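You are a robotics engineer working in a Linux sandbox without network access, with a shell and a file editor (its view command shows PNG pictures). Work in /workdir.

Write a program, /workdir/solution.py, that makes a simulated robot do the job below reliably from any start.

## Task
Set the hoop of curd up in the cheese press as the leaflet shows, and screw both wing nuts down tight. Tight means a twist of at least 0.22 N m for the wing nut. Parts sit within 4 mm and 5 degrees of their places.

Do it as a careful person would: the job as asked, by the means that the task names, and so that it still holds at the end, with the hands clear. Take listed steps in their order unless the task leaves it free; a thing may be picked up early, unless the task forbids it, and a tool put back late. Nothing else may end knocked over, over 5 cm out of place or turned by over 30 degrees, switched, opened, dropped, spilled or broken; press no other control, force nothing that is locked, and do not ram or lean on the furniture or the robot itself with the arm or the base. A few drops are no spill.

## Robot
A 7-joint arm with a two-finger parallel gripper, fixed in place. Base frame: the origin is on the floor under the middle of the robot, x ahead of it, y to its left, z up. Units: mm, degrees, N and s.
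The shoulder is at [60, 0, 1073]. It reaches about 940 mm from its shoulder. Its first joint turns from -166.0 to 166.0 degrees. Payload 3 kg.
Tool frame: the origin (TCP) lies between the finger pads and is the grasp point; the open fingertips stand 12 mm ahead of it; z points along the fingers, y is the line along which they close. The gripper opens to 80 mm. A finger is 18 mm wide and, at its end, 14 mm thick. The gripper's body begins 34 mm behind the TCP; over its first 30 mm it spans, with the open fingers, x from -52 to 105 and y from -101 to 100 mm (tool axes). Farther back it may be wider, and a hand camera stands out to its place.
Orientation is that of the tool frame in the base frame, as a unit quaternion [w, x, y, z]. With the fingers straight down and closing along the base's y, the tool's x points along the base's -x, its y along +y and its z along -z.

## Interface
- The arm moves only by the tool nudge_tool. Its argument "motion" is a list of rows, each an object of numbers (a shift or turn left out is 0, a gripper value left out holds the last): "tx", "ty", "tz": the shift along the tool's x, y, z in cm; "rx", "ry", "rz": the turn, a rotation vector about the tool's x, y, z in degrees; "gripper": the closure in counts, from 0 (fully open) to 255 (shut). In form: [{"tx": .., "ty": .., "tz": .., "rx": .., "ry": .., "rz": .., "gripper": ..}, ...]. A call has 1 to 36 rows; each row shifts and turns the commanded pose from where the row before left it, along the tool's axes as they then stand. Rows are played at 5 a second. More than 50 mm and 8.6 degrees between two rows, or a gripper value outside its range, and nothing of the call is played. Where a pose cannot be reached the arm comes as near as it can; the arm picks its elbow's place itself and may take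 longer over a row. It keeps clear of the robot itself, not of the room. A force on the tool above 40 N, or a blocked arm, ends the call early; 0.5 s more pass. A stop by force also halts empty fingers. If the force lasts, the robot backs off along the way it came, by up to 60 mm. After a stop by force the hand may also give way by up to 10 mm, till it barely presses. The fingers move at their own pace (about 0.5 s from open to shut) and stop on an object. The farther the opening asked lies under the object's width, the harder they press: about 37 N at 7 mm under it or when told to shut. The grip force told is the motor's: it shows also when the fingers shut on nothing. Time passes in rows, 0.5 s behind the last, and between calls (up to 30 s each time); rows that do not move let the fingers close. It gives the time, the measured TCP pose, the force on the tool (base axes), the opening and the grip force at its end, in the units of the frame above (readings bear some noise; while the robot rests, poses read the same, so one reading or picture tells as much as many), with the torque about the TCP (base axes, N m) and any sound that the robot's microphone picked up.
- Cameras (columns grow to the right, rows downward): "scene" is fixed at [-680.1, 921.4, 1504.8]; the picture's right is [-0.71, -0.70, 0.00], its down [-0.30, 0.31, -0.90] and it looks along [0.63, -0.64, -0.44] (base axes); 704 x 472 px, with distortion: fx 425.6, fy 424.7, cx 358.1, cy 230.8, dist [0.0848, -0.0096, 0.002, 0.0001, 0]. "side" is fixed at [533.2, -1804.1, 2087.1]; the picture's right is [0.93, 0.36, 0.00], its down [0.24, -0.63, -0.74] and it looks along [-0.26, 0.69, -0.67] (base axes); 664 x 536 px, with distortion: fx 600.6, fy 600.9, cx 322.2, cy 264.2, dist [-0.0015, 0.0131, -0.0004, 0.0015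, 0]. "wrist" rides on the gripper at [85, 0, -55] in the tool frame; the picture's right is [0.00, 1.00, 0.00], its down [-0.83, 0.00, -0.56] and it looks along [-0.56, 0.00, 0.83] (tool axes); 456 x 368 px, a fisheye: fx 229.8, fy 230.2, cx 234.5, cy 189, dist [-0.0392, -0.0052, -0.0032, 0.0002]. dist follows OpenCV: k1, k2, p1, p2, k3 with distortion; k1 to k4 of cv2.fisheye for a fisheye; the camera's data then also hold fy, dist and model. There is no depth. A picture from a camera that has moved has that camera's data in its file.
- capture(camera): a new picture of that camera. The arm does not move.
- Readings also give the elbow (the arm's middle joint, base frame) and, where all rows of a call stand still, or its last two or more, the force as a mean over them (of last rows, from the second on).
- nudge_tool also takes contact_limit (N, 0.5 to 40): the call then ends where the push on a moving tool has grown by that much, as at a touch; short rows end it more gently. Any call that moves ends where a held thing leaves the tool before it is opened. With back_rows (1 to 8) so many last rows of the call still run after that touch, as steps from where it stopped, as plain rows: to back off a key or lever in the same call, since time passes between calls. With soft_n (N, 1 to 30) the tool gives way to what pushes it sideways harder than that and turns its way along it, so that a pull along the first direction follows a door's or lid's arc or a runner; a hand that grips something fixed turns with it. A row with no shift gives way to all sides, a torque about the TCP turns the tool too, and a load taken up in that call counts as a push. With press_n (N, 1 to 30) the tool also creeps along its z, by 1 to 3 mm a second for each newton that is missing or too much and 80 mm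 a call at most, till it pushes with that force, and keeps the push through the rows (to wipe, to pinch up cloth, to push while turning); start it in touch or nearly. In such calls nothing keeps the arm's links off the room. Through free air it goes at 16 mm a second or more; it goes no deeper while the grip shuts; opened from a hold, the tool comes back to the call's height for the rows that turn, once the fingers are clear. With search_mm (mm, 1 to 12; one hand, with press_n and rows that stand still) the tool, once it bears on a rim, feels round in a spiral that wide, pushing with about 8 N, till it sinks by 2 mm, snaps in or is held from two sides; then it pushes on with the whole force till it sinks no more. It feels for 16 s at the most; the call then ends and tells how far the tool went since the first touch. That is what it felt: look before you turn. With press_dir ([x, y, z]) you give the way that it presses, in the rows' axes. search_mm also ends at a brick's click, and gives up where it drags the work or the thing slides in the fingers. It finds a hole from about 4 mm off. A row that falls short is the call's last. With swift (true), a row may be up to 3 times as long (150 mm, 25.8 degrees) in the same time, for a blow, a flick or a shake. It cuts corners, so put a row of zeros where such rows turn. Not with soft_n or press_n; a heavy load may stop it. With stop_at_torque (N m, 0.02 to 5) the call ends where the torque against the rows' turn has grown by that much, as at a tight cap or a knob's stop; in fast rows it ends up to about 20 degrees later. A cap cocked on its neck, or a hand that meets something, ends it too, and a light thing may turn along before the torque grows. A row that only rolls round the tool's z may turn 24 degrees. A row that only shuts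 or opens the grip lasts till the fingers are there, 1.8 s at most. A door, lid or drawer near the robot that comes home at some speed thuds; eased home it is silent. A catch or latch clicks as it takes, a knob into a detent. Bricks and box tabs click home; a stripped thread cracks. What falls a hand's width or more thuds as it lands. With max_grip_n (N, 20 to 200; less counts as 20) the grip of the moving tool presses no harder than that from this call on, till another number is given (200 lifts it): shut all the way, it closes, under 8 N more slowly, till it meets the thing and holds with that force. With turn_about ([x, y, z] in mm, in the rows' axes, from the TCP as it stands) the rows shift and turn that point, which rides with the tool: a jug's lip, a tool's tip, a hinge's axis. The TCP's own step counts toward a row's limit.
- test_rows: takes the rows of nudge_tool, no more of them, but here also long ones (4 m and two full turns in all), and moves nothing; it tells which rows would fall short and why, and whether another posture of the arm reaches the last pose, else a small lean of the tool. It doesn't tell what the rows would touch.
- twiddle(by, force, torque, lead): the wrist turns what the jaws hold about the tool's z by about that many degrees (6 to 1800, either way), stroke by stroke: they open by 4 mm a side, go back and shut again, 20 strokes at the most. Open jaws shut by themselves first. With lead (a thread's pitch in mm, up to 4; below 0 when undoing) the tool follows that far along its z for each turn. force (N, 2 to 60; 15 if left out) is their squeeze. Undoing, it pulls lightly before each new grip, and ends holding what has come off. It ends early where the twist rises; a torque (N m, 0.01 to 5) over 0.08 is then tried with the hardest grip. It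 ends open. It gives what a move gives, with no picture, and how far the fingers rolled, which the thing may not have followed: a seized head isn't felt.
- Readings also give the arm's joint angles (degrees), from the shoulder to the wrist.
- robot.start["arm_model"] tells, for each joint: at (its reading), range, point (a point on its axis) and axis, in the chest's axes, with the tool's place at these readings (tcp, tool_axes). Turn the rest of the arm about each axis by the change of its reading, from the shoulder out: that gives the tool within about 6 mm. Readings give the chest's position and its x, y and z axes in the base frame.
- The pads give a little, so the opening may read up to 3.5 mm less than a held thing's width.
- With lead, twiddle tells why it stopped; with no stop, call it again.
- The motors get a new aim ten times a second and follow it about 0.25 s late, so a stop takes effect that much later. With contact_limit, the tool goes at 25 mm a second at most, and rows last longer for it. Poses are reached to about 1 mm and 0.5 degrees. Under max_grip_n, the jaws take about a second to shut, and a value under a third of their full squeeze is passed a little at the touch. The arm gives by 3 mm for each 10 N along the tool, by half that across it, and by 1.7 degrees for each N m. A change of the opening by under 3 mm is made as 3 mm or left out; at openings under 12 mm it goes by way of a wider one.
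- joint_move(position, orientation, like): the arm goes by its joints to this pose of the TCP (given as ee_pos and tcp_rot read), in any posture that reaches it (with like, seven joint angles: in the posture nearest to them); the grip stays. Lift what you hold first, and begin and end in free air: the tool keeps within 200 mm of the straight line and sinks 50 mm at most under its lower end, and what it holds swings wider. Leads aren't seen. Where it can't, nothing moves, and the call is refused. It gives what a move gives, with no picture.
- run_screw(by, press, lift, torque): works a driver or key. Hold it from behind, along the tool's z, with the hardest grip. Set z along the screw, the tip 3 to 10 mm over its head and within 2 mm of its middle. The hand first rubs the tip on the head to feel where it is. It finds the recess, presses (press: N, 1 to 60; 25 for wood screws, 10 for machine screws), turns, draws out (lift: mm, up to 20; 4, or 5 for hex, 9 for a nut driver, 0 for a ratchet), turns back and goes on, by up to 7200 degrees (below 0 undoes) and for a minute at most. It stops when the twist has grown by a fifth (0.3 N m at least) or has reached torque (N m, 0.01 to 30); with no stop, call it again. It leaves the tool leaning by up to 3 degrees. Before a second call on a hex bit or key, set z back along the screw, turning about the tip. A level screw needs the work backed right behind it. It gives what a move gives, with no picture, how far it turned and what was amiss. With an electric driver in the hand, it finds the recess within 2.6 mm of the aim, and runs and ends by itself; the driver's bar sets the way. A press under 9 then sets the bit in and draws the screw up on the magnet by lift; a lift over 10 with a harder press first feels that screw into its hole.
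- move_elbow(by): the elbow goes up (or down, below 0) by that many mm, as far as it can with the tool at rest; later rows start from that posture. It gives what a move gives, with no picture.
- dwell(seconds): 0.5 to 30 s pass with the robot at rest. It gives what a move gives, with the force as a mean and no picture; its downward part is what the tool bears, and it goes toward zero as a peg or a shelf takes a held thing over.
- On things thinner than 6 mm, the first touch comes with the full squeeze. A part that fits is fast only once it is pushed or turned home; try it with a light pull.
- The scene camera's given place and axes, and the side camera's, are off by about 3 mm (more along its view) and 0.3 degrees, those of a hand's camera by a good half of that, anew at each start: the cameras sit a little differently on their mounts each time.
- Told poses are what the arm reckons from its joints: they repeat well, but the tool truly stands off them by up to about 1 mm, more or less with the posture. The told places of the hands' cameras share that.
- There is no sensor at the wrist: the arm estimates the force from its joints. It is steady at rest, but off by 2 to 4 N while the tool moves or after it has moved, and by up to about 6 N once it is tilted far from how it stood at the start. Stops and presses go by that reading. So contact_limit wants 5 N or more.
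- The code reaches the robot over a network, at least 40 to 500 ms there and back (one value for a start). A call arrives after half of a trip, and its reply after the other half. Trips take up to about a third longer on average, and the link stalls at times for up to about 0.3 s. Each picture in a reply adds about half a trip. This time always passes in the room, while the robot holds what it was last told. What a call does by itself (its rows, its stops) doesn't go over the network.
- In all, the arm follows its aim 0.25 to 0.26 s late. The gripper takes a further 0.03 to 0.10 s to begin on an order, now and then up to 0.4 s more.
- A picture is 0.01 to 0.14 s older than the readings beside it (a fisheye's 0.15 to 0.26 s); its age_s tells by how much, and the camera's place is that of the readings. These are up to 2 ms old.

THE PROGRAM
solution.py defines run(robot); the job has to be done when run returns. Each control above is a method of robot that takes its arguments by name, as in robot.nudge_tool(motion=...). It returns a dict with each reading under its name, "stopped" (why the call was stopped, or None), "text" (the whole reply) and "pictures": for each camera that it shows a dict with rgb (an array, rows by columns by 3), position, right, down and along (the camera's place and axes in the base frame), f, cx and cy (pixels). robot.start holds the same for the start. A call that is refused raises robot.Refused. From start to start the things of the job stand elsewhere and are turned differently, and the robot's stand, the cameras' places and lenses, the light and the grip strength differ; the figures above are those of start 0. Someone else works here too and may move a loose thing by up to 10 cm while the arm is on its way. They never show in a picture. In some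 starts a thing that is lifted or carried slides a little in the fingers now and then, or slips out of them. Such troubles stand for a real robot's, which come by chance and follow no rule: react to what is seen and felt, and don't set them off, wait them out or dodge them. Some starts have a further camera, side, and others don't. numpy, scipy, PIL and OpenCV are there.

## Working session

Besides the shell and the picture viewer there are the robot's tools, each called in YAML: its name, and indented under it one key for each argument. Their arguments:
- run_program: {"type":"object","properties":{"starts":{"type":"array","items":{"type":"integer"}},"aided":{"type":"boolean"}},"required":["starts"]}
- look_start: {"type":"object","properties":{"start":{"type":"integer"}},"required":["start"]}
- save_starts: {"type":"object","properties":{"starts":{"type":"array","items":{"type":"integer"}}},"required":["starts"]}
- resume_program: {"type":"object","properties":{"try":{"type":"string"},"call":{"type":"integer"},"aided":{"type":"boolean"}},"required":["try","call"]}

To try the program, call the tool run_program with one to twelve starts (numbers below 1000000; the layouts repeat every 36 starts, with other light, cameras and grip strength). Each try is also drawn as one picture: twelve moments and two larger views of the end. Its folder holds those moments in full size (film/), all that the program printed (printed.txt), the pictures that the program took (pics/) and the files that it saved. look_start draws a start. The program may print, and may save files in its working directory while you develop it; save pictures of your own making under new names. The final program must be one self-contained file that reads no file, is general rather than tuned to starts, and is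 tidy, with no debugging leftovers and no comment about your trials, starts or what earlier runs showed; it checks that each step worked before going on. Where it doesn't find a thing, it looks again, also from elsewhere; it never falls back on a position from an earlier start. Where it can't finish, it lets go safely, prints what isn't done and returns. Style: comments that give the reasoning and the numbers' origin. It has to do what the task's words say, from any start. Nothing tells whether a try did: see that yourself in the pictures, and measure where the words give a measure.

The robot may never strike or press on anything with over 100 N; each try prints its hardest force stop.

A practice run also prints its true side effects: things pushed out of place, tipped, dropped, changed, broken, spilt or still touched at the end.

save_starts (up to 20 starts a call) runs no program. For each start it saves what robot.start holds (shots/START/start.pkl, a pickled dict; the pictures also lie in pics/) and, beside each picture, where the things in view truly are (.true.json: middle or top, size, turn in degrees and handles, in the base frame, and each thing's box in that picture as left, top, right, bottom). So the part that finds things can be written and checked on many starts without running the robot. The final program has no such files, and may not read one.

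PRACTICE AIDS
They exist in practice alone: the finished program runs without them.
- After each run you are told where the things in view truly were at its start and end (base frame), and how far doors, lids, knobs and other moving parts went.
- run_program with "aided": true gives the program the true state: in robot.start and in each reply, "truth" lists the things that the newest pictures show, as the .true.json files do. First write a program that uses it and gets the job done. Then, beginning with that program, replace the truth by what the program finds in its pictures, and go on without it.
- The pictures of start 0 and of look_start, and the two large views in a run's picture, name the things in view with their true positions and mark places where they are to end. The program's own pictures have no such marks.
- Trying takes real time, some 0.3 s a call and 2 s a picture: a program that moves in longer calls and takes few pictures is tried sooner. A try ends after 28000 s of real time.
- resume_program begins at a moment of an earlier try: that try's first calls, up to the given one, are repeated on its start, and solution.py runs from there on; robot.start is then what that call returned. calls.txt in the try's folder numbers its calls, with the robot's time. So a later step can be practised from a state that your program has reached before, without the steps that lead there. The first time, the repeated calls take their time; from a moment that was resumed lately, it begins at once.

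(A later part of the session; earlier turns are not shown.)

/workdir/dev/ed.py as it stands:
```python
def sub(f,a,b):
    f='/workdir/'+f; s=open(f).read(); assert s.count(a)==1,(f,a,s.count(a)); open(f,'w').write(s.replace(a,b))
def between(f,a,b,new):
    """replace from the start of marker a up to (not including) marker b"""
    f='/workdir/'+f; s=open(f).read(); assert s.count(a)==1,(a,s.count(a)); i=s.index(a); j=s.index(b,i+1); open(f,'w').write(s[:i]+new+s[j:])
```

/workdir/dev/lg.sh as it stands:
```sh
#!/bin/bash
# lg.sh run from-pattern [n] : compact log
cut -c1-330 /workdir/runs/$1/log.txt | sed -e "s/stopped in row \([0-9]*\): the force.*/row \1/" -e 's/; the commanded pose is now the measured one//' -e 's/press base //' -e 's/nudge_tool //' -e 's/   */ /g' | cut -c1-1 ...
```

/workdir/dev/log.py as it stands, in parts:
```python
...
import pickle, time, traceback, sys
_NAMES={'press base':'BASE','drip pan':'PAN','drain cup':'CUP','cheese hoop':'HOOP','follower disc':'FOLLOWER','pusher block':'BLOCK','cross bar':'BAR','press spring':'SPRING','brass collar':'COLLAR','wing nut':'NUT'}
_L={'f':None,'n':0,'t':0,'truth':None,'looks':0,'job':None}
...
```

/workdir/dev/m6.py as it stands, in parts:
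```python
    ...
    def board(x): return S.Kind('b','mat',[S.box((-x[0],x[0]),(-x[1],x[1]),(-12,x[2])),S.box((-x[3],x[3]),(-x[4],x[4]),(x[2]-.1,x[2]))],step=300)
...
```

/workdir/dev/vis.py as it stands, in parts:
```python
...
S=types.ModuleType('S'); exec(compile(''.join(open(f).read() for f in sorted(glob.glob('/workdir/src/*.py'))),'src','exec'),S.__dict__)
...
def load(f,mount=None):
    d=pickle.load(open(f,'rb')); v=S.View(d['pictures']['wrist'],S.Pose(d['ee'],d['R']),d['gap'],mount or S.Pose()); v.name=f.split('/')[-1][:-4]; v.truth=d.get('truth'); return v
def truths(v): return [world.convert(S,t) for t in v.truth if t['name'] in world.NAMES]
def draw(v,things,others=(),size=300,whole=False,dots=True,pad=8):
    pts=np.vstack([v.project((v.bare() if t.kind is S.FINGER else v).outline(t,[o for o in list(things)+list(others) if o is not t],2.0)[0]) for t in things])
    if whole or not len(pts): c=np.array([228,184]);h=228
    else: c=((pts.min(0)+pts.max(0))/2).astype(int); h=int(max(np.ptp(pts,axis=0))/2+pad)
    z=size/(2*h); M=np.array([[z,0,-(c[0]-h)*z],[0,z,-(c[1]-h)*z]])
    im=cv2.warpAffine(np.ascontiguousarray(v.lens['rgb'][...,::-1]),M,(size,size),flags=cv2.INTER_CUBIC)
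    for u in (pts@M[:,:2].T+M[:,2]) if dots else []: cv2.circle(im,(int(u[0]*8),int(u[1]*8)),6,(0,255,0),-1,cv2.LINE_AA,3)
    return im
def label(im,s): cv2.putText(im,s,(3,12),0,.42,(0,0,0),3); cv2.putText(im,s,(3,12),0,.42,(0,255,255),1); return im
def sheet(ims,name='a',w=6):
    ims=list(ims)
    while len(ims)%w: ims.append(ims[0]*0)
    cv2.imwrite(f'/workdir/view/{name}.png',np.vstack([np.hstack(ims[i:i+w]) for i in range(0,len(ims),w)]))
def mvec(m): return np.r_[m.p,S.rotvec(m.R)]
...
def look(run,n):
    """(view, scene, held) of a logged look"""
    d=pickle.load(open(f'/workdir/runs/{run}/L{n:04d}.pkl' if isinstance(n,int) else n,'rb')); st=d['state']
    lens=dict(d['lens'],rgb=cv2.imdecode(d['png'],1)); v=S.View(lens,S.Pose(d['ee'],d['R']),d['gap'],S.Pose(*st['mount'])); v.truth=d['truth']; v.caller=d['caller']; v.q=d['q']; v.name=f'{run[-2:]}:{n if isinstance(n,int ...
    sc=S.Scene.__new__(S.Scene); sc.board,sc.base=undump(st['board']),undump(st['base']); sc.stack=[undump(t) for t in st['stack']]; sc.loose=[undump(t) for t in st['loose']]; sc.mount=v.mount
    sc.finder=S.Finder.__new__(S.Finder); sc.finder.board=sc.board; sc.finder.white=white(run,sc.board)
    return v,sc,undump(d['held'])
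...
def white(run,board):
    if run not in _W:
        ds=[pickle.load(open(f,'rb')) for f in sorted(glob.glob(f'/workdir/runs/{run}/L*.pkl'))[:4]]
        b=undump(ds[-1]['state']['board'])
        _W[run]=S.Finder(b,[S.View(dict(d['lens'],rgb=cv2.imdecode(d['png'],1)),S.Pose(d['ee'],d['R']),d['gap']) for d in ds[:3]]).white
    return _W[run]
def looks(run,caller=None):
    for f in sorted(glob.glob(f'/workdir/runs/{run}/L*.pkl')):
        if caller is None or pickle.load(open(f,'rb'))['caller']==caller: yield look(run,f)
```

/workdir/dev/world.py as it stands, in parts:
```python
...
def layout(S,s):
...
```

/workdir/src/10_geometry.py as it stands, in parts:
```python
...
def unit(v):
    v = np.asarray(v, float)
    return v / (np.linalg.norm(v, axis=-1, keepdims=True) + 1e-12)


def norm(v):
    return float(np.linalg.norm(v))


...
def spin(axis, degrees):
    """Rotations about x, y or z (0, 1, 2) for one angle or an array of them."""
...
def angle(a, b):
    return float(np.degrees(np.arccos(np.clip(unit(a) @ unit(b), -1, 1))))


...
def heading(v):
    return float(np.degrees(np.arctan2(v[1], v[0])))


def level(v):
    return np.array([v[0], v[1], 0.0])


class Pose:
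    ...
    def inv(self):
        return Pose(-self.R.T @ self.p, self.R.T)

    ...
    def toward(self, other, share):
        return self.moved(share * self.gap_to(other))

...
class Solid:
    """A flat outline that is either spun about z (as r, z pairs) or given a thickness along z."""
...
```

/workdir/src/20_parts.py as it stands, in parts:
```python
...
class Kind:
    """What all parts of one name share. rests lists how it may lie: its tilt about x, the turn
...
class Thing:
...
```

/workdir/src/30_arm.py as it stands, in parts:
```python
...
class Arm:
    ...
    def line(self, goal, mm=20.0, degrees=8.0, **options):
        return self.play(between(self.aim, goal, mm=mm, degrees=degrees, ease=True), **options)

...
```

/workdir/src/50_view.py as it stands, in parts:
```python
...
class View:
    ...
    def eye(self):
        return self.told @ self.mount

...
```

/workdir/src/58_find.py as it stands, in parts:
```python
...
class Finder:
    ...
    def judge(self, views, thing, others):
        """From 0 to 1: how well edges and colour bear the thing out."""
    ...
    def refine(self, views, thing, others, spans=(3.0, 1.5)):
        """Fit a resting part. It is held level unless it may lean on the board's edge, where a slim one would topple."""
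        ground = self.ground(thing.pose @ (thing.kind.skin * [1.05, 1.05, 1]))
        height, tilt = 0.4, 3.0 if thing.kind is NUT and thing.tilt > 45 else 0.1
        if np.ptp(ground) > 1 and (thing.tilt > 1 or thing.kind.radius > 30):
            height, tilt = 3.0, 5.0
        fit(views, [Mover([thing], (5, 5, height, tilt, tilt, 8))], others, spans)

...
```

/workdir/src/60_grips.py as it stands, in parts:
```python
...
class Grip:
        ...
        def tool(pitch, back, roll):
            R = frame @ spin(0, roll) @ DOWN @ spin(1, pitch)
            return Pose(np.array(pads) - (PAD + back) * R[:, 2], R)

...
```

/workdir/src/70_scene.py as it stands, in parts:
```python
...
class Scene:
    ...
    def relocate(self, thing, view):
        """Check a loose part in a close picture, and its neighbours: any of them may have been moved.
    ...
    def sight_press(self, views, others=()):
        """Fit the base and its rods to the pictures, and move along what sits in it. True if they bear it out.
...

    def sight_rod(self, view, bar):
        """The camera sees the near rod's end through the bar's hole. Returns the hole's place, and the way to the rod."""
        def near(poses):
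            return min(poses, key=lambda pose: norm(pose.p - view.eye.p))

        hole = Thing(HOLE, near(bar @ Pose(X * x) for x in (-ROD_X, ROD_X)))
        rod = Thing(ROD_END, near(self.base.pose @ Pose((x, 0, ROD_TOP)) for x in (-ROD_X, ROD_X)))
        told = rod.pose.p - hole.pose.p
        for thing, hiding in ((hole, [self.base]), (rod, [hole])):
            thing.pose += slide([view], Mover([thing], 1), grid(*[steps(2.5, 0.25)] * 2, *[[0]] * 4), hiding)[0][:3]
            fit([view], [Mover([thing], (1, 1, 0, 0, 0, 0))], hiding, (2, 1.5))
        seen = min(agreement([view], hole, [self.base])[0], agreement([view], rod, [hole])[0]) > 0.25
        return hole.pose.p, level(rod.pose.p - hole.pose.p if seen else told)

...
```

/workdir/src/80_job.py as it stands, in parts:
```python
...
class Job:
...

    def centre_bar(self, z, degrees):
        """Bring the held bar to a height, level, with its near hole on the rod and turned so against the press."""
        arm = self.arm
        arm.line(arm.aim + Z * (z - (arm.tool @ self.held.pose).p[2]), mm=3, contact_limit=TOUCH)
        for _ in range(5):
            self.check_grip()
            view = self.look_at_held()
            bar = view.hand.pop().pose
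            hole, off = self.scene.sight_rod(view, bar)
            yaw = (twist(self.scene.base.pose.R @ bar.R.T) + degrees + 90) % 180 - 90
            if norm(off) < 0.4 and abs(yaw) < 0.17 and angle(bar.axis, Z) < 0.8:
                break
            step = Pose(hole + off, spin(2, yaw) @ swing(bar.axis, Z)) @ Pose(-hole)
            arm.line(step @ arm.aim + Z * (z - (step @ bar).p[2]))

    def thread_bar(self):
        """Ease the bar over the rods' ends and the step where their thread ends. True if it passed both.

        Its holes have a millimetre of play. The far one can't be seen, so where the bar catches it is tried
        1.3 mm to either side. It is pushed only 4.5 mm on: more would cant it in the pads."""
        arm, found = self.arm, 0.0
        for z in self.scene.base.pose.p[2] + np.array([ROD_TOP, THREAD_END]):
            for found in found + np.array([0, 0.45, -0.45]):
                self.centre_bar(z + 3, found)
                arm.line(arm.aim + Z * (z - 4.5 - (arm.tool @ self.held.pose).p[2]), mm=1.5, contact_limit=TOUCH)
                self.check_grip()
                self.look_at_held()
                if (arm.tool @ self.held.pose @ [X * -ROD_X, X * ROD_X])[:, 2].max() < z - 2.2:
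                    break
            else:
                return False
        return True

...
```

```bash
cd /workdir; dev/lg.sh 023_start72 HELD 400 | grep -v 'sight_[hp]\|lower \|lift' | sed 's/^\[ *[0-9]* *//; s/sight_rod//; s/centre_bar/C/' | cut -c1-110 | paste - - - | head -50
```

```text
210.8] HELD	223.0]  [-0.4 0.8 -0. ] yaw 0.05 tilt 0.2 z 222.9 	225.2]  [-0.4 0.8 -0. ] yaw 0.04 tilt 0.3 z 222.9 
227.3]  [ 0.1 -0.3 0. ] yaw 0.04 tilt 0.4 z 222.7 	227.3] C 975 0.0 F[ 0.6 -1. 0.5] 	234.8]  [ 0.4 -1.5 0. ] yaw 0.05 tilt 0.2 z 184.5 
237.0]  [-0.2 -0.3 0. ] yaw 0.06 tilt 0.3 z 183.7 	237.0] C 936 0.0 F[-0.7 -1.3 -0.9] 	240.1] thread_bar True 
243.9] EXP (0, 0, 0) True at [0.2 0.3 0.8] [ 0.2 0.1 -0.1] F [-1.9 1.8 0.3] tilt 0.0 [([449.0, 484.0, 862.0], 	258.0]  [-2.6 1.2 0. ] yaw -0.00 tilt 0.3 z 222.7 	260.2]  [-0. 0.4 -0. ] yaw 0.01 tilt 0.2 z 222.4 
262.4]  [ 0.4 0.1 -0. ] yaw 0.01 tilt 0.5 z 223.6 	264.5]  [-0.2 -0.4 0. ] yaw 0.00 tilt 0.2 z 223.1 	266.7]  [-0.1 -0.3 0. ] yaw -0.01 tilt 0.2 z 223.1 
266.7] C 975 0.0 F[-0.8 0.6 -1.8] 	274.4]  [ 0.4 -0.3 -0. ] yaw 0.02 tilt 0.3 z 183.2 	276.5]  [-0.6 -0.4 0. ] yaw 0.01 tilt 0.5 z 184.4 
278.6]  [ 1.2 0.9 -0. ] yaw 0.04 tilt 0.3 z 183.7 	280.8]  [-0.4 -0.3 0. ] yaw 0.03 tilt 0.4 z 184.8 	282.9]  [ 0.1 -0.9 0. ] yaw -0.44 tilt 0.2 z 183.0 
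284.0] C 936 0.0 F[ 0.1 -1.8 -1.6] 	287.1] thread_bar True 	290.8] EXP (1.5, -1, 0) True at [-1.7 0.9 0.8] [ 0. -0.2 0.2] F [-0.1 0.6 -1.8] tilt 0.2 [([449.0, 484.0, 862.
304.5]  [ 0.1 0. -0. ] yaw -0.24 tilt 0.1 z 223.2 	306.7]  [ 0.1 0.5 -0. ] yaw 0.27 tilt 0.5 z 222.8 	308.8]  [ 0.4 0.1 -0. ] yaw -0.14 tilt 0.4 z 222.8 
308.8] C 975 0.0 F[ 1.4 -0.9 -0.3] 	316.3]  [ 0.5 -0.6 -0. ] yaw -0.09 tilt 0.4 z 183.8 	318.5]  [-0.4 -0.4 0. ] yaw -0.09 tilt 0.1 z 184.5 
320.7]  [-0.2 -0.2 0. ] yaw -0.09 tilt 0.0 z 184.0 	320.7] C 936 0.0 F[ 1.5 -1.3 -1.5] 	324.0] thread_bar True 
327.8] EXP (0, 0, 0.3) True at [ 0.1 -0. 1.1] [ 0.1 -0. -0.1] F [-1.6 0.1 -0.9] tilt 0.1 [([449.0, 484.0, 862.	341.8]  [ 1.4 -1.3 -0. ] yaw -0.05 tilt 0.2 z 223.0 	343.9]  [ 0.1 -0.8 -0. ] yaw -0.06 tilt 0.2 z 222.8 
346.1]  [ 0.1 0.7 -0. ] yaw -0.06 tilt 0.5 z 223.7 	348.2]  [-0.2 -0.3 0. ] yaw -0.05 tilt 0.2 z 222.2 	348.2] C 975 0.0 F[-0.5 -1.2 -2.6] 
355.7]  [ 0. -0.1 -0. ] yaw -0.03 tilt 0.4 z 183.8 	355.7] C 936 0.0 F[-1.6 -1.5 -0.6] 	358.8] thread_bar True 
362.6] EXP (-1, 1, -0.3) True at [ 1.4 -0.8 0.4] [-0.1 -0.2 -0.2] F [ 0.8 -0.2 -0.5] tilt 0.4 [([449.0, 484.0,	376.2]  [ 1. 1.1 -0. ] yaw 0.07 tilt 0.3 z 222.6 	378.4]  [-0.4 0.4 0. ] yaw 0.06 tilt 0.3 z 223.6 
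380.5]  [-0.4 -1.1 -0. ] yaw 0.07 tilt 0.4 z 222.2 	382.6]  [0.1 0.6 0. ] yaw 0.06 tilt 0.3 z 223.2 	384.8]  [-0.1 -0.9 -0. ] yaw -0.44 tilt 0.3 z 222.9 
385.9] C 975 0.0 F[-0.1 0.1 -1. ] 	393.3]  [ 0.3 -0.3 -0. ] yaw 0.08 tilt 0.3 z 183.8 	395.5]  [-0.3 -0.1 0. ] yaw 0.08 tilt 0.4 z 184.4 
395.5] C 936 0.0 F[ 0.8 1.4 -3.3] 	398.8] thread_bar True 	402.6] EXP (0, 0, 0.6) True at [0.4 0.4 0.7] [-0.4 0.3 0. ] F [-0.2 1.2 -1.8] tilt 0.3 [([449.0, 484.0, 862.0]
416.4]  [ 0.4 -2.3 0. ] yaw -0.42 tilt 0.1 z 223.3 	418.5]  [ 0.5 0.3 -0. ] yaw 0.06 tilt 0.1 z 222.7 	420.7]  [-0.1 0. 0. ] yaw 0.07 tilt 0.1 z 223.4 
420.7] C 975 0.0 F[-0.2 -1.7 -1.7] 	428.4]  [-0.1 -0.6 0. ] yaw 0.15 tilt 0.1 z 184.4 	430.5]  [ 0.1 1.1 -0. ] yaw 0.15 tilt 0.2 z 184.0 
432.7]  [-0.4 -0.6 0. ] yaw 0.11 tilt 0.3 z 183.8 	434.8]  [ 0.1 -0.5 0. ] yaw -0.20 tilt 0.3 z 184.3 	437.0]  [ 0.1 -0.5 0. ] yaw -0.19 tilt 0.3 z 184.3 
438.0] C 936 0.0 F[-0.3 -1.4 -1.8] 	440.9] thread_bar True 	444.7] EXP (0, 1.8, 0) True at [ 0.4 -1.8 -0. ] [ 0.1 -0.2 0.2] F [-0.8 -0.8 -3.1] tilt 0.3 [([449.0, 484.0, 8
458.9]  [ 0.3 -0.6 0. ] yaw -0.15 tilt 0.1 z 222.1 	461.0]  [-0.7 -1. 0. ] yaw -0.14 tilt 0.1 z 223.0 	463.2]  [-0.6 0.6 0. ] yaw 0.34 tilt 0.4 z 222.8 
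465.3]  [ 0.2 0.2 -0. ] yaw -0.14 tilt 0.5 z 223.4 	465.3] C 975 0.0 F[-1.4 0.1 -2.8] 	471.3]  [-0.2 1.3 -0. ] yaw -0.02 tilt 1.3 z 220.6 
473.4]  [ 0.2 -1.1 0. ] yaw 0.45 tilt 0.5 z 223.6 	475.6]  [-0.5 -0.1 0. ] yaw 0.45 tilt 0.3 z 222.3 	477.8]  [ 0.3 0.3 -0. ] yaw 0.47 tilt 0.3 z 223.1 
479.9]  [-0.5 -0. 0. ] yaw 0.45 tilt 0.2 z 222.8 	481.0] C 975 0.45 F[ 0.4 -0.7 -1.9] 	488.5]  [-0.2 0.5 -0. ] yaw 0.49 tilt 0.1 z 184.2 
490.7]  [-0.3 0.4 -0. ] yaw 0.48 tilt 0.1 z 184.1 	492.9]  [-0.1 -0.3 0. ] yaw 0.56 tilt 0.4 z 183.8 	492.9] C 936 0.45 F[ 0.3 -0.2 -1.8] 
498.6]  [ 0.1 -0.2 0. ] yaw 0.38 tilt 0.9 z 181.3 	500.7]  [ 0. -0.4 0. ] yaw 0.60 tilt 0.3 z 183.8 	502.9]  [-0.1 -0.4 0. ] yaw 0.60 tilt 0.2 z 184.4 
505.1]  [-0. -0.4 0. ] yaw 0.61 tilt 0.2 z 184.3 	507.3]  [-0.1 1.1 -0. ] yaw 1.17 tilt 0.2 z 184.2 	508.4] C 936 0.9 F[ 2. 4.2 -1.4] 
510.1] {'contact_limit': 6} STOP row 6	513.7]  [-0. -0.7 0. ] yaw 0.65 tilt 0.5 z 183.3 	515.9]  [ 0.4 0.2 -0. ] yaw 0.66 tilt 0.4 z 185.0 
518.1]  [-0.4 -0.2 0. ] yaw 0.17 tilt 0.2 z 183.8 	520.2]  [-0.3 0. 0. ] yaw 0.08 tilt 0.3 z 184.2 	520.2] C 936 0.0 F[-2.5 -1.8 -2.5] 
522.1] {'contact_limit': 6} STOP row 5	523.2] thread_bar False cpu3.6	524.5] EXP (1, 0, -0.6) False at [-1.1 0.5 27.7] [-0.1 -0.5 0.1] F [-1.1 0.9 0.3] tilt -0.4 [([449.0, 484.0, 8
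527.6] END cpu 14.339511993		
```

```bash
cd /workdir/dev; python3 - <<'E'
from ed import *
sub('src/80_job.py',"found + np.array([0, 0.45, -0.45])","found + np.array([0, 0, 0.4, -0.4])")
sub('src/80_job.py',"        1.3 mm to either side.","        again, then 1.1 mm to either side.")
sub('src/80_job.py',"            arm.line(step @ arm.aim + Z * (z - (step @ bar).p[2]))\n","            arm.line(arm.aim.toward(step @ arm.aim + Z * (z - (step @ bar).p[2]), 0.75))\n")
E
cd ..; dev/lg.sh 018_start69 "begin" 13;  dev/lg.sh 018_start69 "done follower" 22; echo; dev/lg.sh 018_start47 "begin" 13 | grep nut; grep -n "done\|TROUBLE" runs/018_start47/log.txt | cut -c1-90 | tail -32 | head -14
```

```text
[ 12 14.6] begin mount [ 2.3 0.7 0.7 -1.2 1.5 -1.6] base tilt0.0/0 err[ 0.9 0.4 -0.7] dyaw0.3
 hoop tilt0.5/0 err[-0.9 1.6 -0.1]
 drain cup tilt0.0/0 err[ 0.2 -0.2 -0. ]
 drip pan tilt0.0/0 err[-0.1 0.5 0.3]
 cross bar tilt0.0/0 err[ 0.3 0.3 -0.7] dyaw0.1
 follower tilt1.3/0 err[ 1.8 0.5 -1. ]
 pusher block tilt90.0/90 err[ 1.3 0.8 -1. ]
 spring tilt0.0/0 err[0.7 0.6 0. ]
 spring tilt0.0/0 err[ 1.6 0.8 -0.3]
 collar tilt0.0/0 err[ 0.8 0.5 -0.5]
 collar tilt0.0/0 err[ 1. 0.3 -0.6]
 wing nut tilt0.0/0 err[ 0.5 0.6 -1. ] dyaw-1.6
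 wing nut tilt0.0/0 err[ 0.7 -0.2 -0.8] dyaw0.7 cpu8.6
[ 122 180.9] put_in ==== done follower 
[ 122 180.9] decide pusher block tilt90 at[370.8 -22.5 9.3] lean42 pitch130 cost12.9 gap60 press=False steps1 
[ 126 191.4] relocate pusher block tilt90.0/90 err[-0.1 -1.1 -1.6] moved 2.0 
[ 126 191.4] decide TROUBLE no way to grip the pusher block
[ 126 191.4] pick TROUBLE no way to grip the pusher block
[ 126 191.4] put_in TROUBLE no way to grip the pusher block
[ 139 210.6] sight_press True tilt0.0/0 err[ 1.3 0.4 -0.3] dyaw0.1 
[ 139 210.6] survey 
 cross bar tilt0.0/0 err[ 0.3 0.4 -0.7] dyaw0.1
 pusher block tilt90.0/90 err[ 1.5 0.4 -1. ]
 spring tilt0.0/0 err[ 1. 0.5 -0.1]
 spring tilt0.0/0 err[ 2. 0.2 -0.4]
 collar tilt0.0/0 err[ 0.9 0.5 -0.8]
 collar tilt0.0/0 err[ 1.1 0.1 -0.8]
 wing nut tilt0.0/0 err[ 0.7 0.5 -1.1] dyaw-0.6
 wing nut tilt0.0/0 err[ 0.8 -0.4 -0.8] dyaw-0.4 cpu4.7
[ 139 210.6] decide TROUBLE no way to grip the pusher block
[ 139 210.6] pick TROUBLE no way to grip the pusher block
[ 139 210.6] put_in TROUBLE no way to grip the pusher block
[ 152 230.0] sight_press True tilt0.0/0 err[ 1.3 0.5 -0.3] dyaw0.2 
[ 152 230.0] survey 
 cross bar tilt0.0/0 err[ 0.4 0.4 -0.7] dyaw0.1

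 wing nut tilt0.0/0 err[ 0.1 -2.9 -0.7] dyaw-1.0
 wing nut tilt86.8/90 err[ -4.2 -11.6 -0.1] cpu11.4
22:[  32   53.3] put_in ==== done drip pan 
32:[  55   82.5] put_in ==== done drain cup 
42:[  74  109.9] put_in ==== done hoop 
51:[  99  144.8] put_in ==== done follower 
61:[ 122  176.2] put_in ==== done pusher block 
71:[ 148  215.4] put_in ==== done cross bar 
84:[ 175  278.6] put_in ==== done spring cpu17.0
96:[ 201  319.8] put_in ==== done spring cpu1.5
105:[ 224  349.0] put_in ==== done collar 
116:[ 245  381.4] put_in ==== done collar 
134:[ 286  444.7] put_in ==== done wing nut cpu2.7
142:[ 321  532.7] decide TROUBLE no way to grip the wing nut
143:[ 321  532.7] pick TROUBLE no way to grip the wing nut
144:[ 321  532.7] put_in TROUBLE no way to grip the wing nut
```

```bash
cd /workdir; dev/lg.sh 018_start47 " 245 .*done collar" 70 | cut -c1-140 | grep -v "sight_press\|put_in TR\|pick TR"; cd dev; cat > _a.py <<'E'
from vis import *
ims=[]
for v,sc,held in looks('018_start69','reach'):
    if v.name.endswith(':126'):
        t=[t for t in sc.loose if t.kind is S.BLOCK][0]; ims.append(draw(v,[t],size=300,pad=25)); print('block axis in board',sc.board.pose.R.T@t.pose.axis, 'shoulder',sc.board.pose.inv()@np.array([60,0,1073]))
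        t=sc.relocate(t,v); ims.append(draw(v,[t],size=300,pad=25));print(sc.board.pose.R.T@t.pose.axis); ims.append(draw(v,[t],whole=True))
b,P=world.layout(S,33); print([(b.pose.inv()@t.middle,b.pose.R.T@t.pose.axis) for t in P if t.kind is S.BLOCK])
for v,sc,held in looks('018_start47'):
    n=int(v.name[3:])
    if n>321 and len(ims)<14 and v.caller!='look_from':
        ts=[t for t in sc.loose+sc.stack[-1:] if t.kind is S.NUT]
        ts=[S.Thing(S.NUT,v.tool@held.pose)] if held else [min(ts,key=lambda t:S.norm(t.middle-v.tool.p))]
        ims.append(label(draw(v,ts,pad=20),v.name+' '+v.caller))
sheet(ims,w=7)
E
python3 _a.py
```

```text
[ 245 381.4] put_in ==== done collar 
[ 245 381.4] decide wing nut tilt0 at[211.1 84.9 11.6] lean10 pitch10 cost102.3 gap37 press=False steps3 
[ 247 388.2] joint_move {} STOP None F [0.8, -0.2, -1.7] T [0.18, 0.21, -0.19] gap 33.5 q [-68. 38. 99. 124. -40. 69. 1.]
[ 251 393.4] relocate wing nut tilt0.0/0 err[-0.1 -0.9 -0.7] dyaw-0.3 moved 2.0 
[ 255 400.1] pick gap 18.7 F[ 0.6 0.4 -0.1] 
[ 258 406.7] sight_held score 0.64 wing nut tilt0.3/0 err[-0.8 0. 0. ] dyaw-0.6 slid [ 0. 0.1 0.3 -0. -0.1 -0.2] 
[ 259 409.9] {'contact_limit': 6} STOP row 11
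[ 259 409.9] lower True off [ 0.3 -0.7 0. 0.2 -0.3 0. ] F[ 0.3 -0.6 -1.2] gap 18.7 q[ 6. 49. 46. 120. -75. 33. 62.] 
[ 262 413.6] decide wing nut tilt0 at[-199.2 -65.2 11.6] lean0 pitch0 cost0.0 gap37 press=True steps1 
[ 266 417.3] relocate wing nut tilt0.0/0 err[-0.2 -0.6 -0.5] dyaw-0.6 moved 0.3 
[ 270 423.6] pick gap 19.1 F[ 1.1 -1.5 -1.8] 
[ 273 428.6] sight_held score 0.61 wing nut tilt0.2/0 err[-0.8 -1.2 0.5] dyaw-0.1 slid [-0.1 1.1 -0.2 0.1 -0.1 -0.3] 
[ 280 435.4] {'contact_limit': 6} STOP row 5
[ 280 435.4] lower True off [-0.3 0.2 0.9 0.1 0.1 0. ] F[ 1. -0.8 2.2] gap 19.1 q[ -8. 53. 73. 93. -52. 75. -31.] 
[ 281 439.5] start_thread T[0.14, 0.07, 0.02] F[ 3. 3. -4.6] q7 98.5 held [ 0.4 1.1 13.7] 
[ 286 444.7] sight_seated score 0.68 wing nut tilt2.0/0 err[ 1.7 -3.4 -3.7] dyaw0.4 in press [ 81.9 -1.6 213.2] 
[ 286 444.7] put_in ==== done wing nut cpu2.7
[ 288 451.7] joint_move {} STOP None F [1.4, 0.7, -0.1] T [0.06, 0.18, 0.06] gap 30.0 q [ 43. -10. 2. 135. 1. 56. -100.]
[ 292 455.6] sight_seated score 0.56 wing nut tilt2.2/0 err[-2.2 -0.6 -1.8] dyaw0.2 in press [ 81.1 -0.5 215.1] 
[ 296 461.5] grip_nut F[1.6 2.5 1.6] gap 19.1 q[ 45. 25. 1. 97. 0. 58. -99.] 
[ 317 528.8] wind (1800, 22.5) -> None T[0.14, 0.1, 0.02] F[ 0.7 -0.1 -1.2] gap 22.2 q7 -94.1 
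[ 321 532.7] sight_seated score 0.60 wing nut tilt0.1/0 err[-2.5 0.1 -2.6] dyaw-0.0 in press [ 82.3 0. 208.3] 
[ 321 532.7] decide TROUBLE no way to grip the wing nut
[ 334 549.0] survey 
 wing nut tilt89.2/90 err[-0.3 -1.2 -0.4] cpu5.0
[ 334 549.0] decide wing nut tilt89 at[355.5 -82.3 -2.2] lean24 pitch65 cost118.6 gap63 press=False steps1 
[ 338 560.4] relocate wing nut tilt90.0/90 err[-2.1 -0.1 -0.6] moved 2.1 
[ 343 568.0] pick gap 44.9 F[ 1. -1.1 -2.2] 
[ 346 575.6] sight_held score 0.68 wing nut tilt20.1/21 err[-1. -1.2 -0.9] dyaw-0.0 slid [ 0.2 1.1 -0.1 -0.1 -0. 0.1] 
[ 347 578.8] {'contact_limit': 6} STOP row 11
[ 347 578.8] lower True off [-0.1 -1. -0.9 0.1 0.1 0.1] F[-0.6 2.7 0.5] gap 44.9 q[ 55. 44. 14. 105. -59. 68. -24.] 
[ 350 582.5] decide wing nut tilt0 at[-199.4 -65.8 11.6] lean0 pitch0 cost0.0 gap37 press=True steps1 
[ 354 588.2] relocate wing nut tilt0.0/0 err[-1.4 -1.7 -0.7] dyaw0.1 moved 3.6 
[ 359 595.3] pick gap 19.1 F[ 1.1 -0.1 -0.3] 
[ 362 600.0] sight_held score 0.50 wing nut tilt0.1/0 err[-2.9 -1.2 -1.5] dyaw-0.3 slid [ 0.1 1.3 0.7 0.2 -0.1 0. ] 
[ 365 603.7] {'contact_limit': 6} STOP row 6
[ 365 603.7] lower True off [-0.1 -0.5 -0.9 -0.1 -0. -0.2] F[-0.3 -1.4 2.3] gap 18.7 q[ -0. 35. 40. 91. -24. 63. -120.] 
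[ 366 608.8] start_thread T[-0.18, 0.56, 0.04] F[ 6.4 -5.7 -0.9] q7 48.6 held [ 0. 1.3 15.6] 
[ 371 613.9] sight_seated score 0.28 wing nut tilt0.4/0 err[ 2.2 -7.5 -9.9] dyaw2.7 in press [-88.3 2.7 206.7] 
[ 375 620.2] sight_seated score 0.47 wing nut tilt2.6/0 err[-0.2 -3.1 3.6] dyaw1.7 in press [-86.5 1.6 220.2] 
[ 379 625.9] sight_seated score 0.26 wing nut tilt0.5/0 err[ 2.3 -6.7 -8.6] dyaw-19.1 in press [-86.8 1.3 208. ] 
[ 379 625.9] sits_right False 
[ 392 641.4] survey 
 wing nut tilt89.6/0 err[-160.5 -125.9 -230.3] cpu3.4
[ 392 641.4] decide wing nut tilt90 at[ 58.2 -167.4 -2.1] lean25 pitch65 cost118.6 gap63 press=False steps3 
[ 394 650.6] joint_move {} STOP None F [1.7, 0.8, 0.0] T [0.05, 0.23, 0.05] gap 49.5 q [-80. 19. 112. 130. -20. 59. -2.]
[ 398 655.1] relocate None cpu2.5
[ 410 671.1] survey 
 wing nut tilt91.3/0 err[-161.5 -125.2 -230.3] cpu3.6
[ 410 671.1] decide TROUBLE no way to grip the wing nut
[ 423 689.5] survey 
 wing nut tilt89.9/0 err[-162. -124.7 -230.3] cpu4.2
[ 423 689.5] decide wing nut tilt90 at[ 56.3 -167.6 -2.1] lean25 pitch65 cost118.6 gap63 press=False steps3 
block axis in board [ 0.99 -0.17  0.  ] shoulder [-133.19 -578.03  321.16]
[ 0.99 -0.17  0.  ]
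[(array([370.54, -22.27,  10.  ]), array([-0.99,  0.16,  0.  ]))]
```

View /workdir/view/a.png

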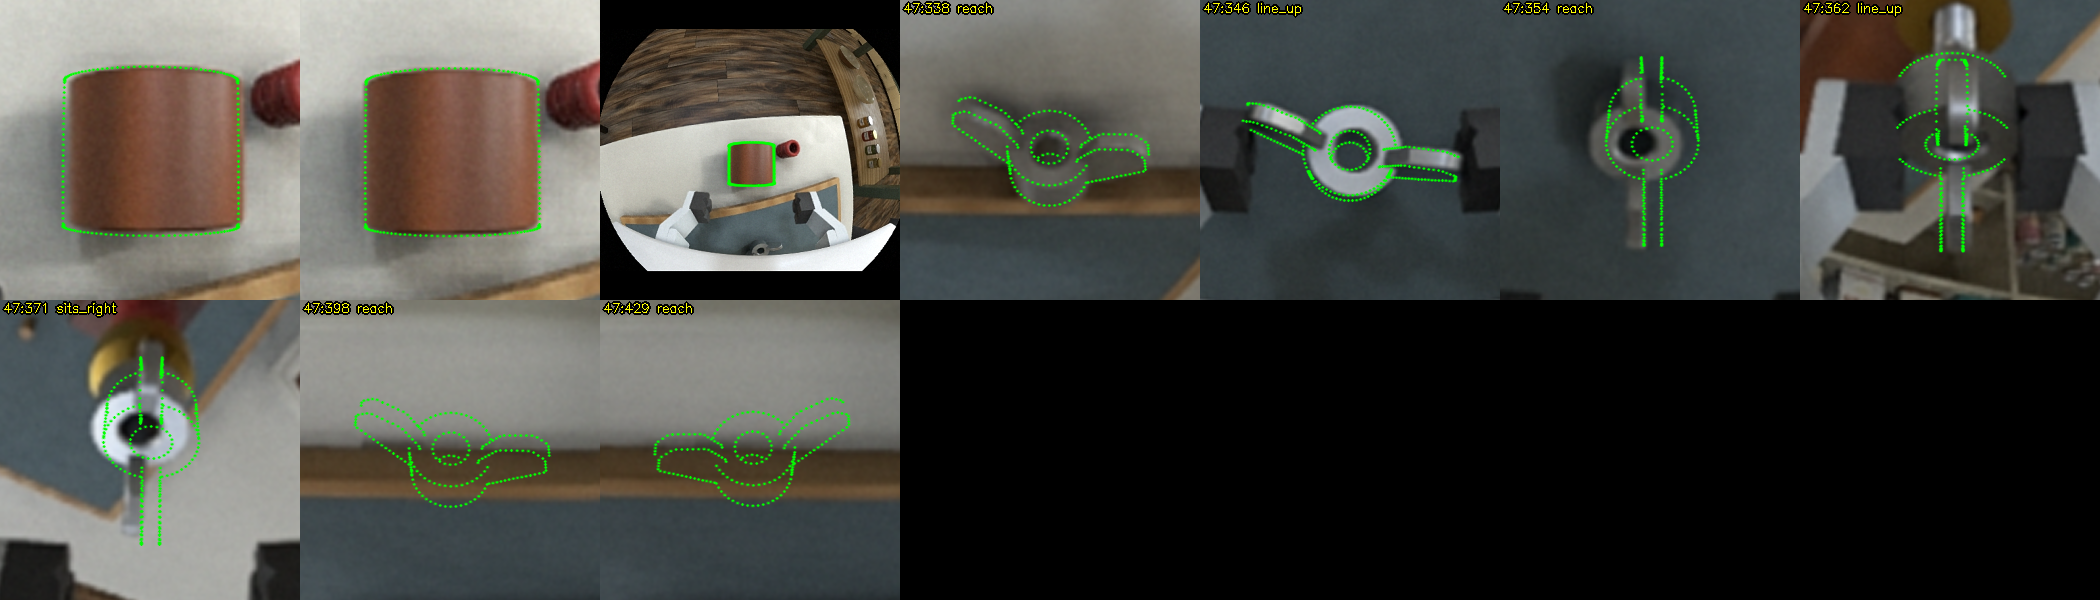

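```bash
cd /workdir; ls runs/018_start72 | grep -v '^[LS]0'; grep -h "start_thread\|grip_nut\|wind (1800" runs/018_start{38,63,64,72}/log.txt | cut -c15-110; cd dev; cat > _a.py <<'E'
from vis import *
for run in [f'018_start{n}' for n in (38,47,63,64,72)]:
  A=[];y=[];rows=[]
  for v,sc,held in looks(run):
    if v.caller not in('sight_nut','sits_right','line_up') or len(sc.stack)<6 or S.angle(v.tool.axis,-S.Z)>5: continue
    if held: v.hand.append(S.Thing(held.kind,v.tool@held.pose))
    if v.tool.p[2]<900 or not sc.sight_press([v]): continue
    tr=[x for x in v.truth if x['name']=='press base'][0]
    x=np.sign((sc.base.pose.inv()@v.tool.p)[0])*82
    e=(sc.base.pose@(0,0,200)-tr['centre'])[:2]; R=v.tool.R[:2,:2]
    A.append(np.c_[np.eye(2),R]); y.append(e); rows.append((S.heading(v.tool.R[:,0]),*(R.T@e)))
  A=np.vstack(A);y=np.concatenate(y); c=np.linalg.lstsq(A,y,rcond=None)[0]
  print(run,len(rows),'world bias',c[:2],'tool bias',c[2:],'rms',(A@c-y).std().round(2),'mount',mvec(sc.mount),'yaws',np.round(sorted(r[0] for r in rows))[::3])
E
python3 _a.py
```

```text
calls.txt
film
film.png
log.txt
pics
printed.txt
solution.py
start_thread T[0.02, -0.18, 0.11] F[ 1.1 -2.  -0.4] q7 74.2 held [ 0.1 -0.  22.3] 
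grip_nut F[-4.  -1.5  1.8] gap 19.2 q[  48.   26.   -9.   96.    5.   58. -112.] 
wind (1800, 22.5) -> None T[-0.29, -0.11, 0.04] F[ 3.4 -0.9  1. ] gap 19.0 q7 60.7 
start_thread T[0.01, -0.17, 0.1] F[-0.8  0.  -0.1] q7 93.3 held [-0.1  0.6 13.3] 
grip_nut F[-2.5 -0.3  1.2] gap 19.0 q[ 41.  33. -17.  87.  10.  62. -73.] 
wind (1800, 22.5) -> None T[-0.04, -0.01, 0.04] F[ 0.1  0.7 -0.6] gap 22.2 q7 -72.9 
grip_nut F[-3.6 -1.4  1.7] gap 19.2 q[  36.   32.  -11.   87.    7.   61. -113.] 
grip_nut F[-1.1 -1.1  0.3] gap 19.0 q[  44.   26.   -4.   96.    2.   58. -110.] 
grip_nut F[ 0.4 -2.7 -1.1] gap 19.2 q[  25.   32.    2.   88.   -2.   61. -177.] 
start_thread T[0.09, 0.01, 0.31] F[ 2.9 -1.6 -0.5] q7 79.0 held [-0.1  0.2 13.6] 
grip_nut F[ 0.  -1.   1.6] gap 19.0 q[ 22.  11.  12. 118.  -3.  51. -98.] 
wind (1800, 22.5) -> None T[0.05, 0.17, 0.0] F[ 0.2 -0.4  0.8] gap 19.0 q7 -97.5 
start_thread T[0.06, -0.02, 0.17] F[ 0.5 -1.3  3. ] q7 -64.0 held [ 0.1 -0.2 14.8] 
grip_nut F[-0.4 -0.2  1.6] gap 19.0 q[ 24.  19.  -5. 106.   2.  55. -87.] 
wind (1800, 22.5) -> None T[0.15, -0.02, 0.11] F[-0.3 -1.   0.7] gap 19.0 q7 -87.2 
grip_nut F[0.8 0.  1.4] gap 22.1 q[ 22.  20.  -3. 107.   2.  53. -86.] 
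grip_nut F[-1.  -1.1 -0.5] gap 19.0 q[ 32.  11.   2. 119.  -0.  50. -94.] 
grip_nut F[ 1.7 -2.6  2.2] gap 19.0 q[  12.   20.    7.  106.   -3.   54. -144.] 
grip_nut F[0.5 1.1 2.3] gap 19.0 q[ 26.  12.   8. 118.  -2.  50. -99.] 
start_thread T[0.11, 0.02, 0.1] F[-1.9  2.  -6.1] q7 95.4 held [-0.   0.7 15. ] 
grip_nut F[-4.4 -4.9  2.3] gap 19.2 q[ 68.  26. -20.  98.  10.  58. -64.] 
wind (1800, 22.5) -> None T[0.05, 0.07, 0.1] F[-0.5 -0.1  0.4] gap 22.4 q7 -63.0 
grip_nut F[-3.9 -4.6  2.8] gap 19.2 q[  60.   25.  -12.   98.    6.   57. -104.] 
start_thread T[-0.16, -0.04, 0.18] F[ 0.  -4.3 -0.3] q7 59.7 held [-0.7 -1.5 14.1] 
grip_nut F[-3.9 -1.3 -0.3] gap 19.2 q[  54.   22.  -20.  103.    9.   57. -114.] 
wind (1800, 22.5) -> None T[0.12, 0.22, 0.12] F[-0.5 -4.9  5.9] gap 18.9 q7 55.4 
grip_nut F[-3.  -2.3  1.3] gap 19.2 q[  52.   23.  -18.  103.    9.   56. -129.] 
grip_nut F[-4.9 -0.2  1.5] gap 22.7 q[ 70.  27. -22.  98.  12.  57. -53.] 
start_thread T[0.27, 0.09, 0.07] F[-3.1 -5.8  1. ] q7 99.8 held [-0.1 -1.3 14.6] 
grip_nut F[-1.4 -2.9 -1. ] gap 19.2 q[ 28.  24.  34. 105. -16.  56. -74.] 
wind (1800, 22.5) -> None T[0.16, -0.01, 0.05] F[-3.2  0.5  0. ] gap 22.4 q7 -73.0 
start_thread T[-0.1, 0.14, -0.01] F[-3.2 -2.7  0.3] q7 76.1 held [ 0.4 -1.4 14.3] 
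grip_nut F[-2.4 -5.5 -1.5] gap 19.2 q[ 17.  20.  29. 109. -12.  54. -91.] 
wind (1800, 22.5) -> None T[0.1, -0.02, 0.16] F[-0.4 -1.8 -0.3] gap 22.1 q7 -89.9 
grip_nut F[ 0.7 -3.1 -0.7] gap 19.0 q[  10.   22.   38.  109.  -16.   55. -131.] 
grip_nut F[ 1.  -4.6 -1.8] gap 22.6 q[  25.   26.   38.  104.  -19.   57. -108.] 
grip_nut F[-2.1 -1.6 -1.1] gap 19.0 q[   6.   24.   42.  108.  -19.   55. -184.] 
018_start38 20 world bias [-1.54 -1.43] tool bias [-1.12 -1.39] rms 0.58 mount [-2.35  0.1  -1.78 -0.23 -0.25  0.17] yaws [-96. -86. -75. -45. -45. -30. 135.]
018_start47 11 world bias [-1.44 -2.08] tool bias [-1.99 -0.64] rms 0.65 mount [-0.69  1.9  -0.27 -0.36 -0.02 -0.13] yaws [-75. -60. -36. 146.]
018_start63 19 world bias [-0.49 -0.39] tool bias [-1.11 -0.89] rms 0.51 mount [ 0.85 -0.55 -0.16 -0.3  -0.18  0.06] yaws [-76. -75. -60. -53. -46. -45. 135.]
018_start64 19 world bias [0.32 0.38] tool bias [-0.   -0.99] rms 0.44 mount [-0.66 -0.84 -0.47 -0.34  0.08 -0.07] yaws [-92. -72. -68. -53. -29. 142. 145.]
018_start72 18 world bias [0.96 0.77] tool bias [ 0.31 -0.44] rms 0.39 mount [ 0.11 -1.02 -1.97 -0.35  0.07  0.15] yaws [-120. -120.  -45.  -38.  -30.   22.]
```

```bash
cd /workdir/dev; cat > drift.py <<'E'
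# drift.py RUN... : true offsets of the stack from the base after each step (aided runs)
from vis import *
for run in sys.argv[1:]:
    fs=sorted(glob.glob(f'/workdir/runs/{run}/L*.pkl')); last=None; print(run)
    for f in fs:
        d=pickle.load(open(f,'rb')); T={}
        for x in d['truth'] or []: T.setdefault(x['name'],x)
        n=len(d['state']['stack'])
        if 'press base' not in T or n<3 or d['caller'] not in('sits_right','sight_nut'): continue
        b=T['press base']; R=S.spin(2,b['yaw'])
        s=' '.join(f"{k.split()[-1][:4]}{np.round((R.T@(np.array(T[k]['centre'])-b['centre']))[:2]).astype(int).tolist()}" for k in('drip pan','drain cup','cheese hoop','pusher block') if k in T and S.norm(np.subtract(T[k]['centre'],b['centre'])[:2])<20).replace(', ',',')
        if f==fs[-1] or n!=last or n>=11: print('  ',f[-8:-4],n,b['centre'][:2],b['yaw'],s) if n in(5,6,10,11,12) and (n<11 or s!=ls) else 0
        last=n; ls=s
E
python3 drift.py 018_start{38,63,64,72}
```

```text
018_start38
   0163 5 [626.0, 379.0] -45.0 pan[1,-2] cup[1,-2] hoop[1,-2] bloc[-1,-1]
   0190 6 [626.0, 379.0] -45.0 pan[1,-2] cup[1,-2] hoop[1,-2] bloc[-1,-1]
   0281 10 [626.0, 379.0] -45.0 pan[1,-2] cup[1,-2] hoop[0,-1] bloc[-1,-1]
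   0337 11 [625.0, 379.0] -45.0 pan[0,-1] cup[1,-2] hoop[0,-1] bloc[-1,-1]
   0378 12 [625.0, 379.0] -45.0 pan[1,-1] cup[1,-2] hoop[1,-1] bloc[0,0]
   0416 12 [626.0, 379.0] -45.0 pan[1,-2] cup[1,-2] hoop[0,-1] bloc[-1,-1]
   0511 12 [625.0, 379.0] -45.0 pan[1,-1] cup[0,-1] hoop[1,-1] bloc[0,0]
018_start63
   0121 5 [599.0, 262.0] -45.0 pan[-1,-1] cup[-1,-1] hoop[0,0] bloc[0,0]
   0148 6 [599.0, 262.0] -45.0 pan[-1,-1] cup[-1,-1] hoop[0,0] bloc[0,0]
   0241 10 [599.0, 262.0] -45.0 pan[-1,-1] cup[-1,-1] hoop[0,0] bloc[0,0]
   0261 11 [599.0, 262.0] -45.0 pan[-1,-1] cup[-1,-1] hoop[0,0] bloc[-1,1]
   0294 11 [599.0, 263.0] -45.0 pan[-1,-2] cup[0,-1] hoop[1,-1] bloc[0,0]
   0332 12 [599.0, 263.0] -45.0 pan[-1,-1] cup[1,-1] hoop[1,-1] bloc[0,0]
   0371 12 [599.0, 262.0] -45.0 pan[-1,-1] cup[0,0] hoop[0,0] bloc[-1,1]
   0493 12 [599.0, 263.0] -45.0 pan[-1,-1] cup[-1,-1] hoop[0,0] bloc[-1,1]
   0540 12 [599.0, 263.0] -46.0 pan[-1,-1] cup[0,-1] hoop[0,0] bloc[0,0]
018_start64
   0125 5 [530.0, 442.0] 127.0 pan[1,1] cup[1,0] hoop[1,-1] bloc[1,-1]
   0174 6 [530.0, 442.0] 127.0 pan[1,1] cup[1,0] hoop[1,-1] bloc[1,-1]
   0276 10 [530.0, 442.0] 127.0 pan[1,0] cup[1,0] hoop[1,-1] bloc[2,0]
   0296 11 [530.0, 442.0] 127.0 pan[1,-1] cup[1,-1] hoop[1,-2] bloc[1,-2]
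   0330 11 [530.0, 443.0] 127.0 pan[0,0] cup[1,-1] hoop[0,-1] bloc[0,-1]
   0353 11 [530.0, 443.0] 126.0 pan[1,-1] cup[1,-1] hoop[1,-2] bloc[1,-2]
   0375 12 [531.0, 443.0] 127.0 pan[1,0] cup[1,0] hoop[2,-1] bloc[2,-1]
   0412 12 [531.0, 444.0] 127.0 pan[1,1] cup[1,-1] hoop[0,-1] bloc[2,-1]
   0451 12 [531.0, 444.0] 127.0 pan[0,0] cup[1,-1] hoop[1,-2] bloc[2,-1]
018_start72
   0133 5 [449.0, 484.0] -45.0 pan[1,1] cup[1,1] hoop[1,1] bloc[2,1]
   0178 6 [449.0, 484.0] -45.0 pan[1,1] cup[1,1] hoop[1,1] bloc[1,1]
   0270 10 [449.0, 484.0] -45.0 pan[1,1] cup[1,1] hoop[1,1] bloc[3,1]
   0294 11 [449.0, 485.0] -45.0 pan[1,1] cup[2,1] hoop[2,1] bloc[4,1]
   0393 12 [447.0, 487.0] -45.0 pan[-1,1] cup[1,1] hoop[1,1] bloc[2,2]
   0423 12 [448.0, 488.0] -45.0 pan[0,0] cup[1,1] hoop[1,1] bloc[3,1]
```

```bash
cd /workdir/dev; cat > t10.py <<'E'
# bias of close looks (tool axes) per kind, for model variants
from vis import *
P=S.Pose
runs=[r.split('/')[-1] for r in sorted(glob.glob('/workdir/runs/01[678]_*'))]
if not os.path.exists('/tmp/t10.pkl'):
    D=[]
    for run in runs:
        for f in sorted(glob.glob(f'/workdir/runs/{run}/L*.pkl')):
            d=pickle.load(open(f,'rb'))
            if d['caller']!='reach': continue
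            L=d['state']['loose']; i=min(range(len(L)),key=lambda i:S.norm(L[i][1]-d['ee']-d['R'][:,2]*65))
            if L[i][2][2,2]>.99 and d['R'][2,2]<-.9: D.append((run,f,i,L[i][0]))
    pickle.dump(D,open('/tmp/t10.pkl','wb'))
D=pickle.load(open('/tmp/t10.pkl','rb'))
def test(name,kinds,show=False):
    E=[[] for _ in kinds]; ims=[]
    for run,f,i,n in D:
        if n!=name: continue
        v,sc,_=look(run,f); t0=sc.loose[i]; oth=[t for t in sc.press+sc.loose if t is not t0]
        tr=min((t for t in truths(v) if t.kind is t0.kind),key=lambda t:S.norm(t.middle-t0.middle),default=None)
        if tr is None or S.norm(tr.middle-t0.middle)>8: continue
        x=S.unit(S.level(v.tool.R[:,0])); y=np.cross(-S.Z,x)
        for e,k in zip(E,kinds):
            t=S.Thing(k,t0.pose); sc.finder.refine([v],t,oth,(5,3,1.5)); d=t.pose.p-tr.pose.p
            e.append((d@x,d@y,t.pose.p[2]-t0.pose.p[2],sc.finder.judge([v],t,oth)))
        if show and len(ims)<14: ims.append(draw(v,[t],size=240))
    for e in E: e=np.array(e); print(name,len(e),'mean',e.mean(0),'sd',e.std(0))
    return ims
if __name__=='__main__':
    for k in (S.PAN,S.CUP,S.HOOP,S.FOLLOWER,S.BLOCK,S.BAR,S.COLLAR,S.NUT): test(k.name,[k])
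    def spring(a,b,ro=8.7,ri=5.3): return S.Kind('spring','red',[S.Solid([(ri,b),(7,0),(ro,a),(ro,30-a),(7,30),(ri,30-b)],faint=(1,4))],step=3)
    sheet(test('spring',[S.SPRING,spring(1,1),spring(2.5,2.5),spring(1.7,1.7)],True),w=7)
E
python3 t10.py
```

```text
drip pan 8 mean [-0.1  -0.49 -0.38  0.72] sd [0.8  1.   0.39 0.03]
drain cup 8 mean [ 0.2  -0.43  0.13  0.77] sd [0.74 1.01 0.85 0.04]
hoop 8 mean [-0.15 -0.26 -0.98  0.77] sd [0.63 0.95 0.85 0.03]
follower 8 mean [-0.53 -0.44  0.04  0.74] sd [1.08 0.77 0.44 0.05]
pusher block 8 mean [-0.36 -0.38 -0.59  0.67] sd [0.9  0.79 0.23 0.09]
cross bar 8 mean [-0.34 -1.13  0.28  0.86] sd [1.06 3.19 0.41 0.07]
collar 10 mean [-0.16  0.03 -0.07  0.63] sd [0.59 1.26 0.17 0.03]
wing nut 13 mean [ 0.15 -0.51 -0.02  0.64] sd [1.06 0.9  0.06 0.07]
spring 5 mean [ 0.98 -0.35 -0.14  0.61] sd [0.82 0.71 0.18 0.07]
spring 5 mean [ 0.23 -0.35 -0.11  0.69] sd [0.7  0.7  0.21 0.06]
spring 5 mean [-0.09 -0.38  0.3   0.72] sd [0.89 0.69 0.19 0.03]
spring 5 mean [-0.01 -0.38  0.04  0.73] sd [0.81 0.69 0.22 0.04]
```

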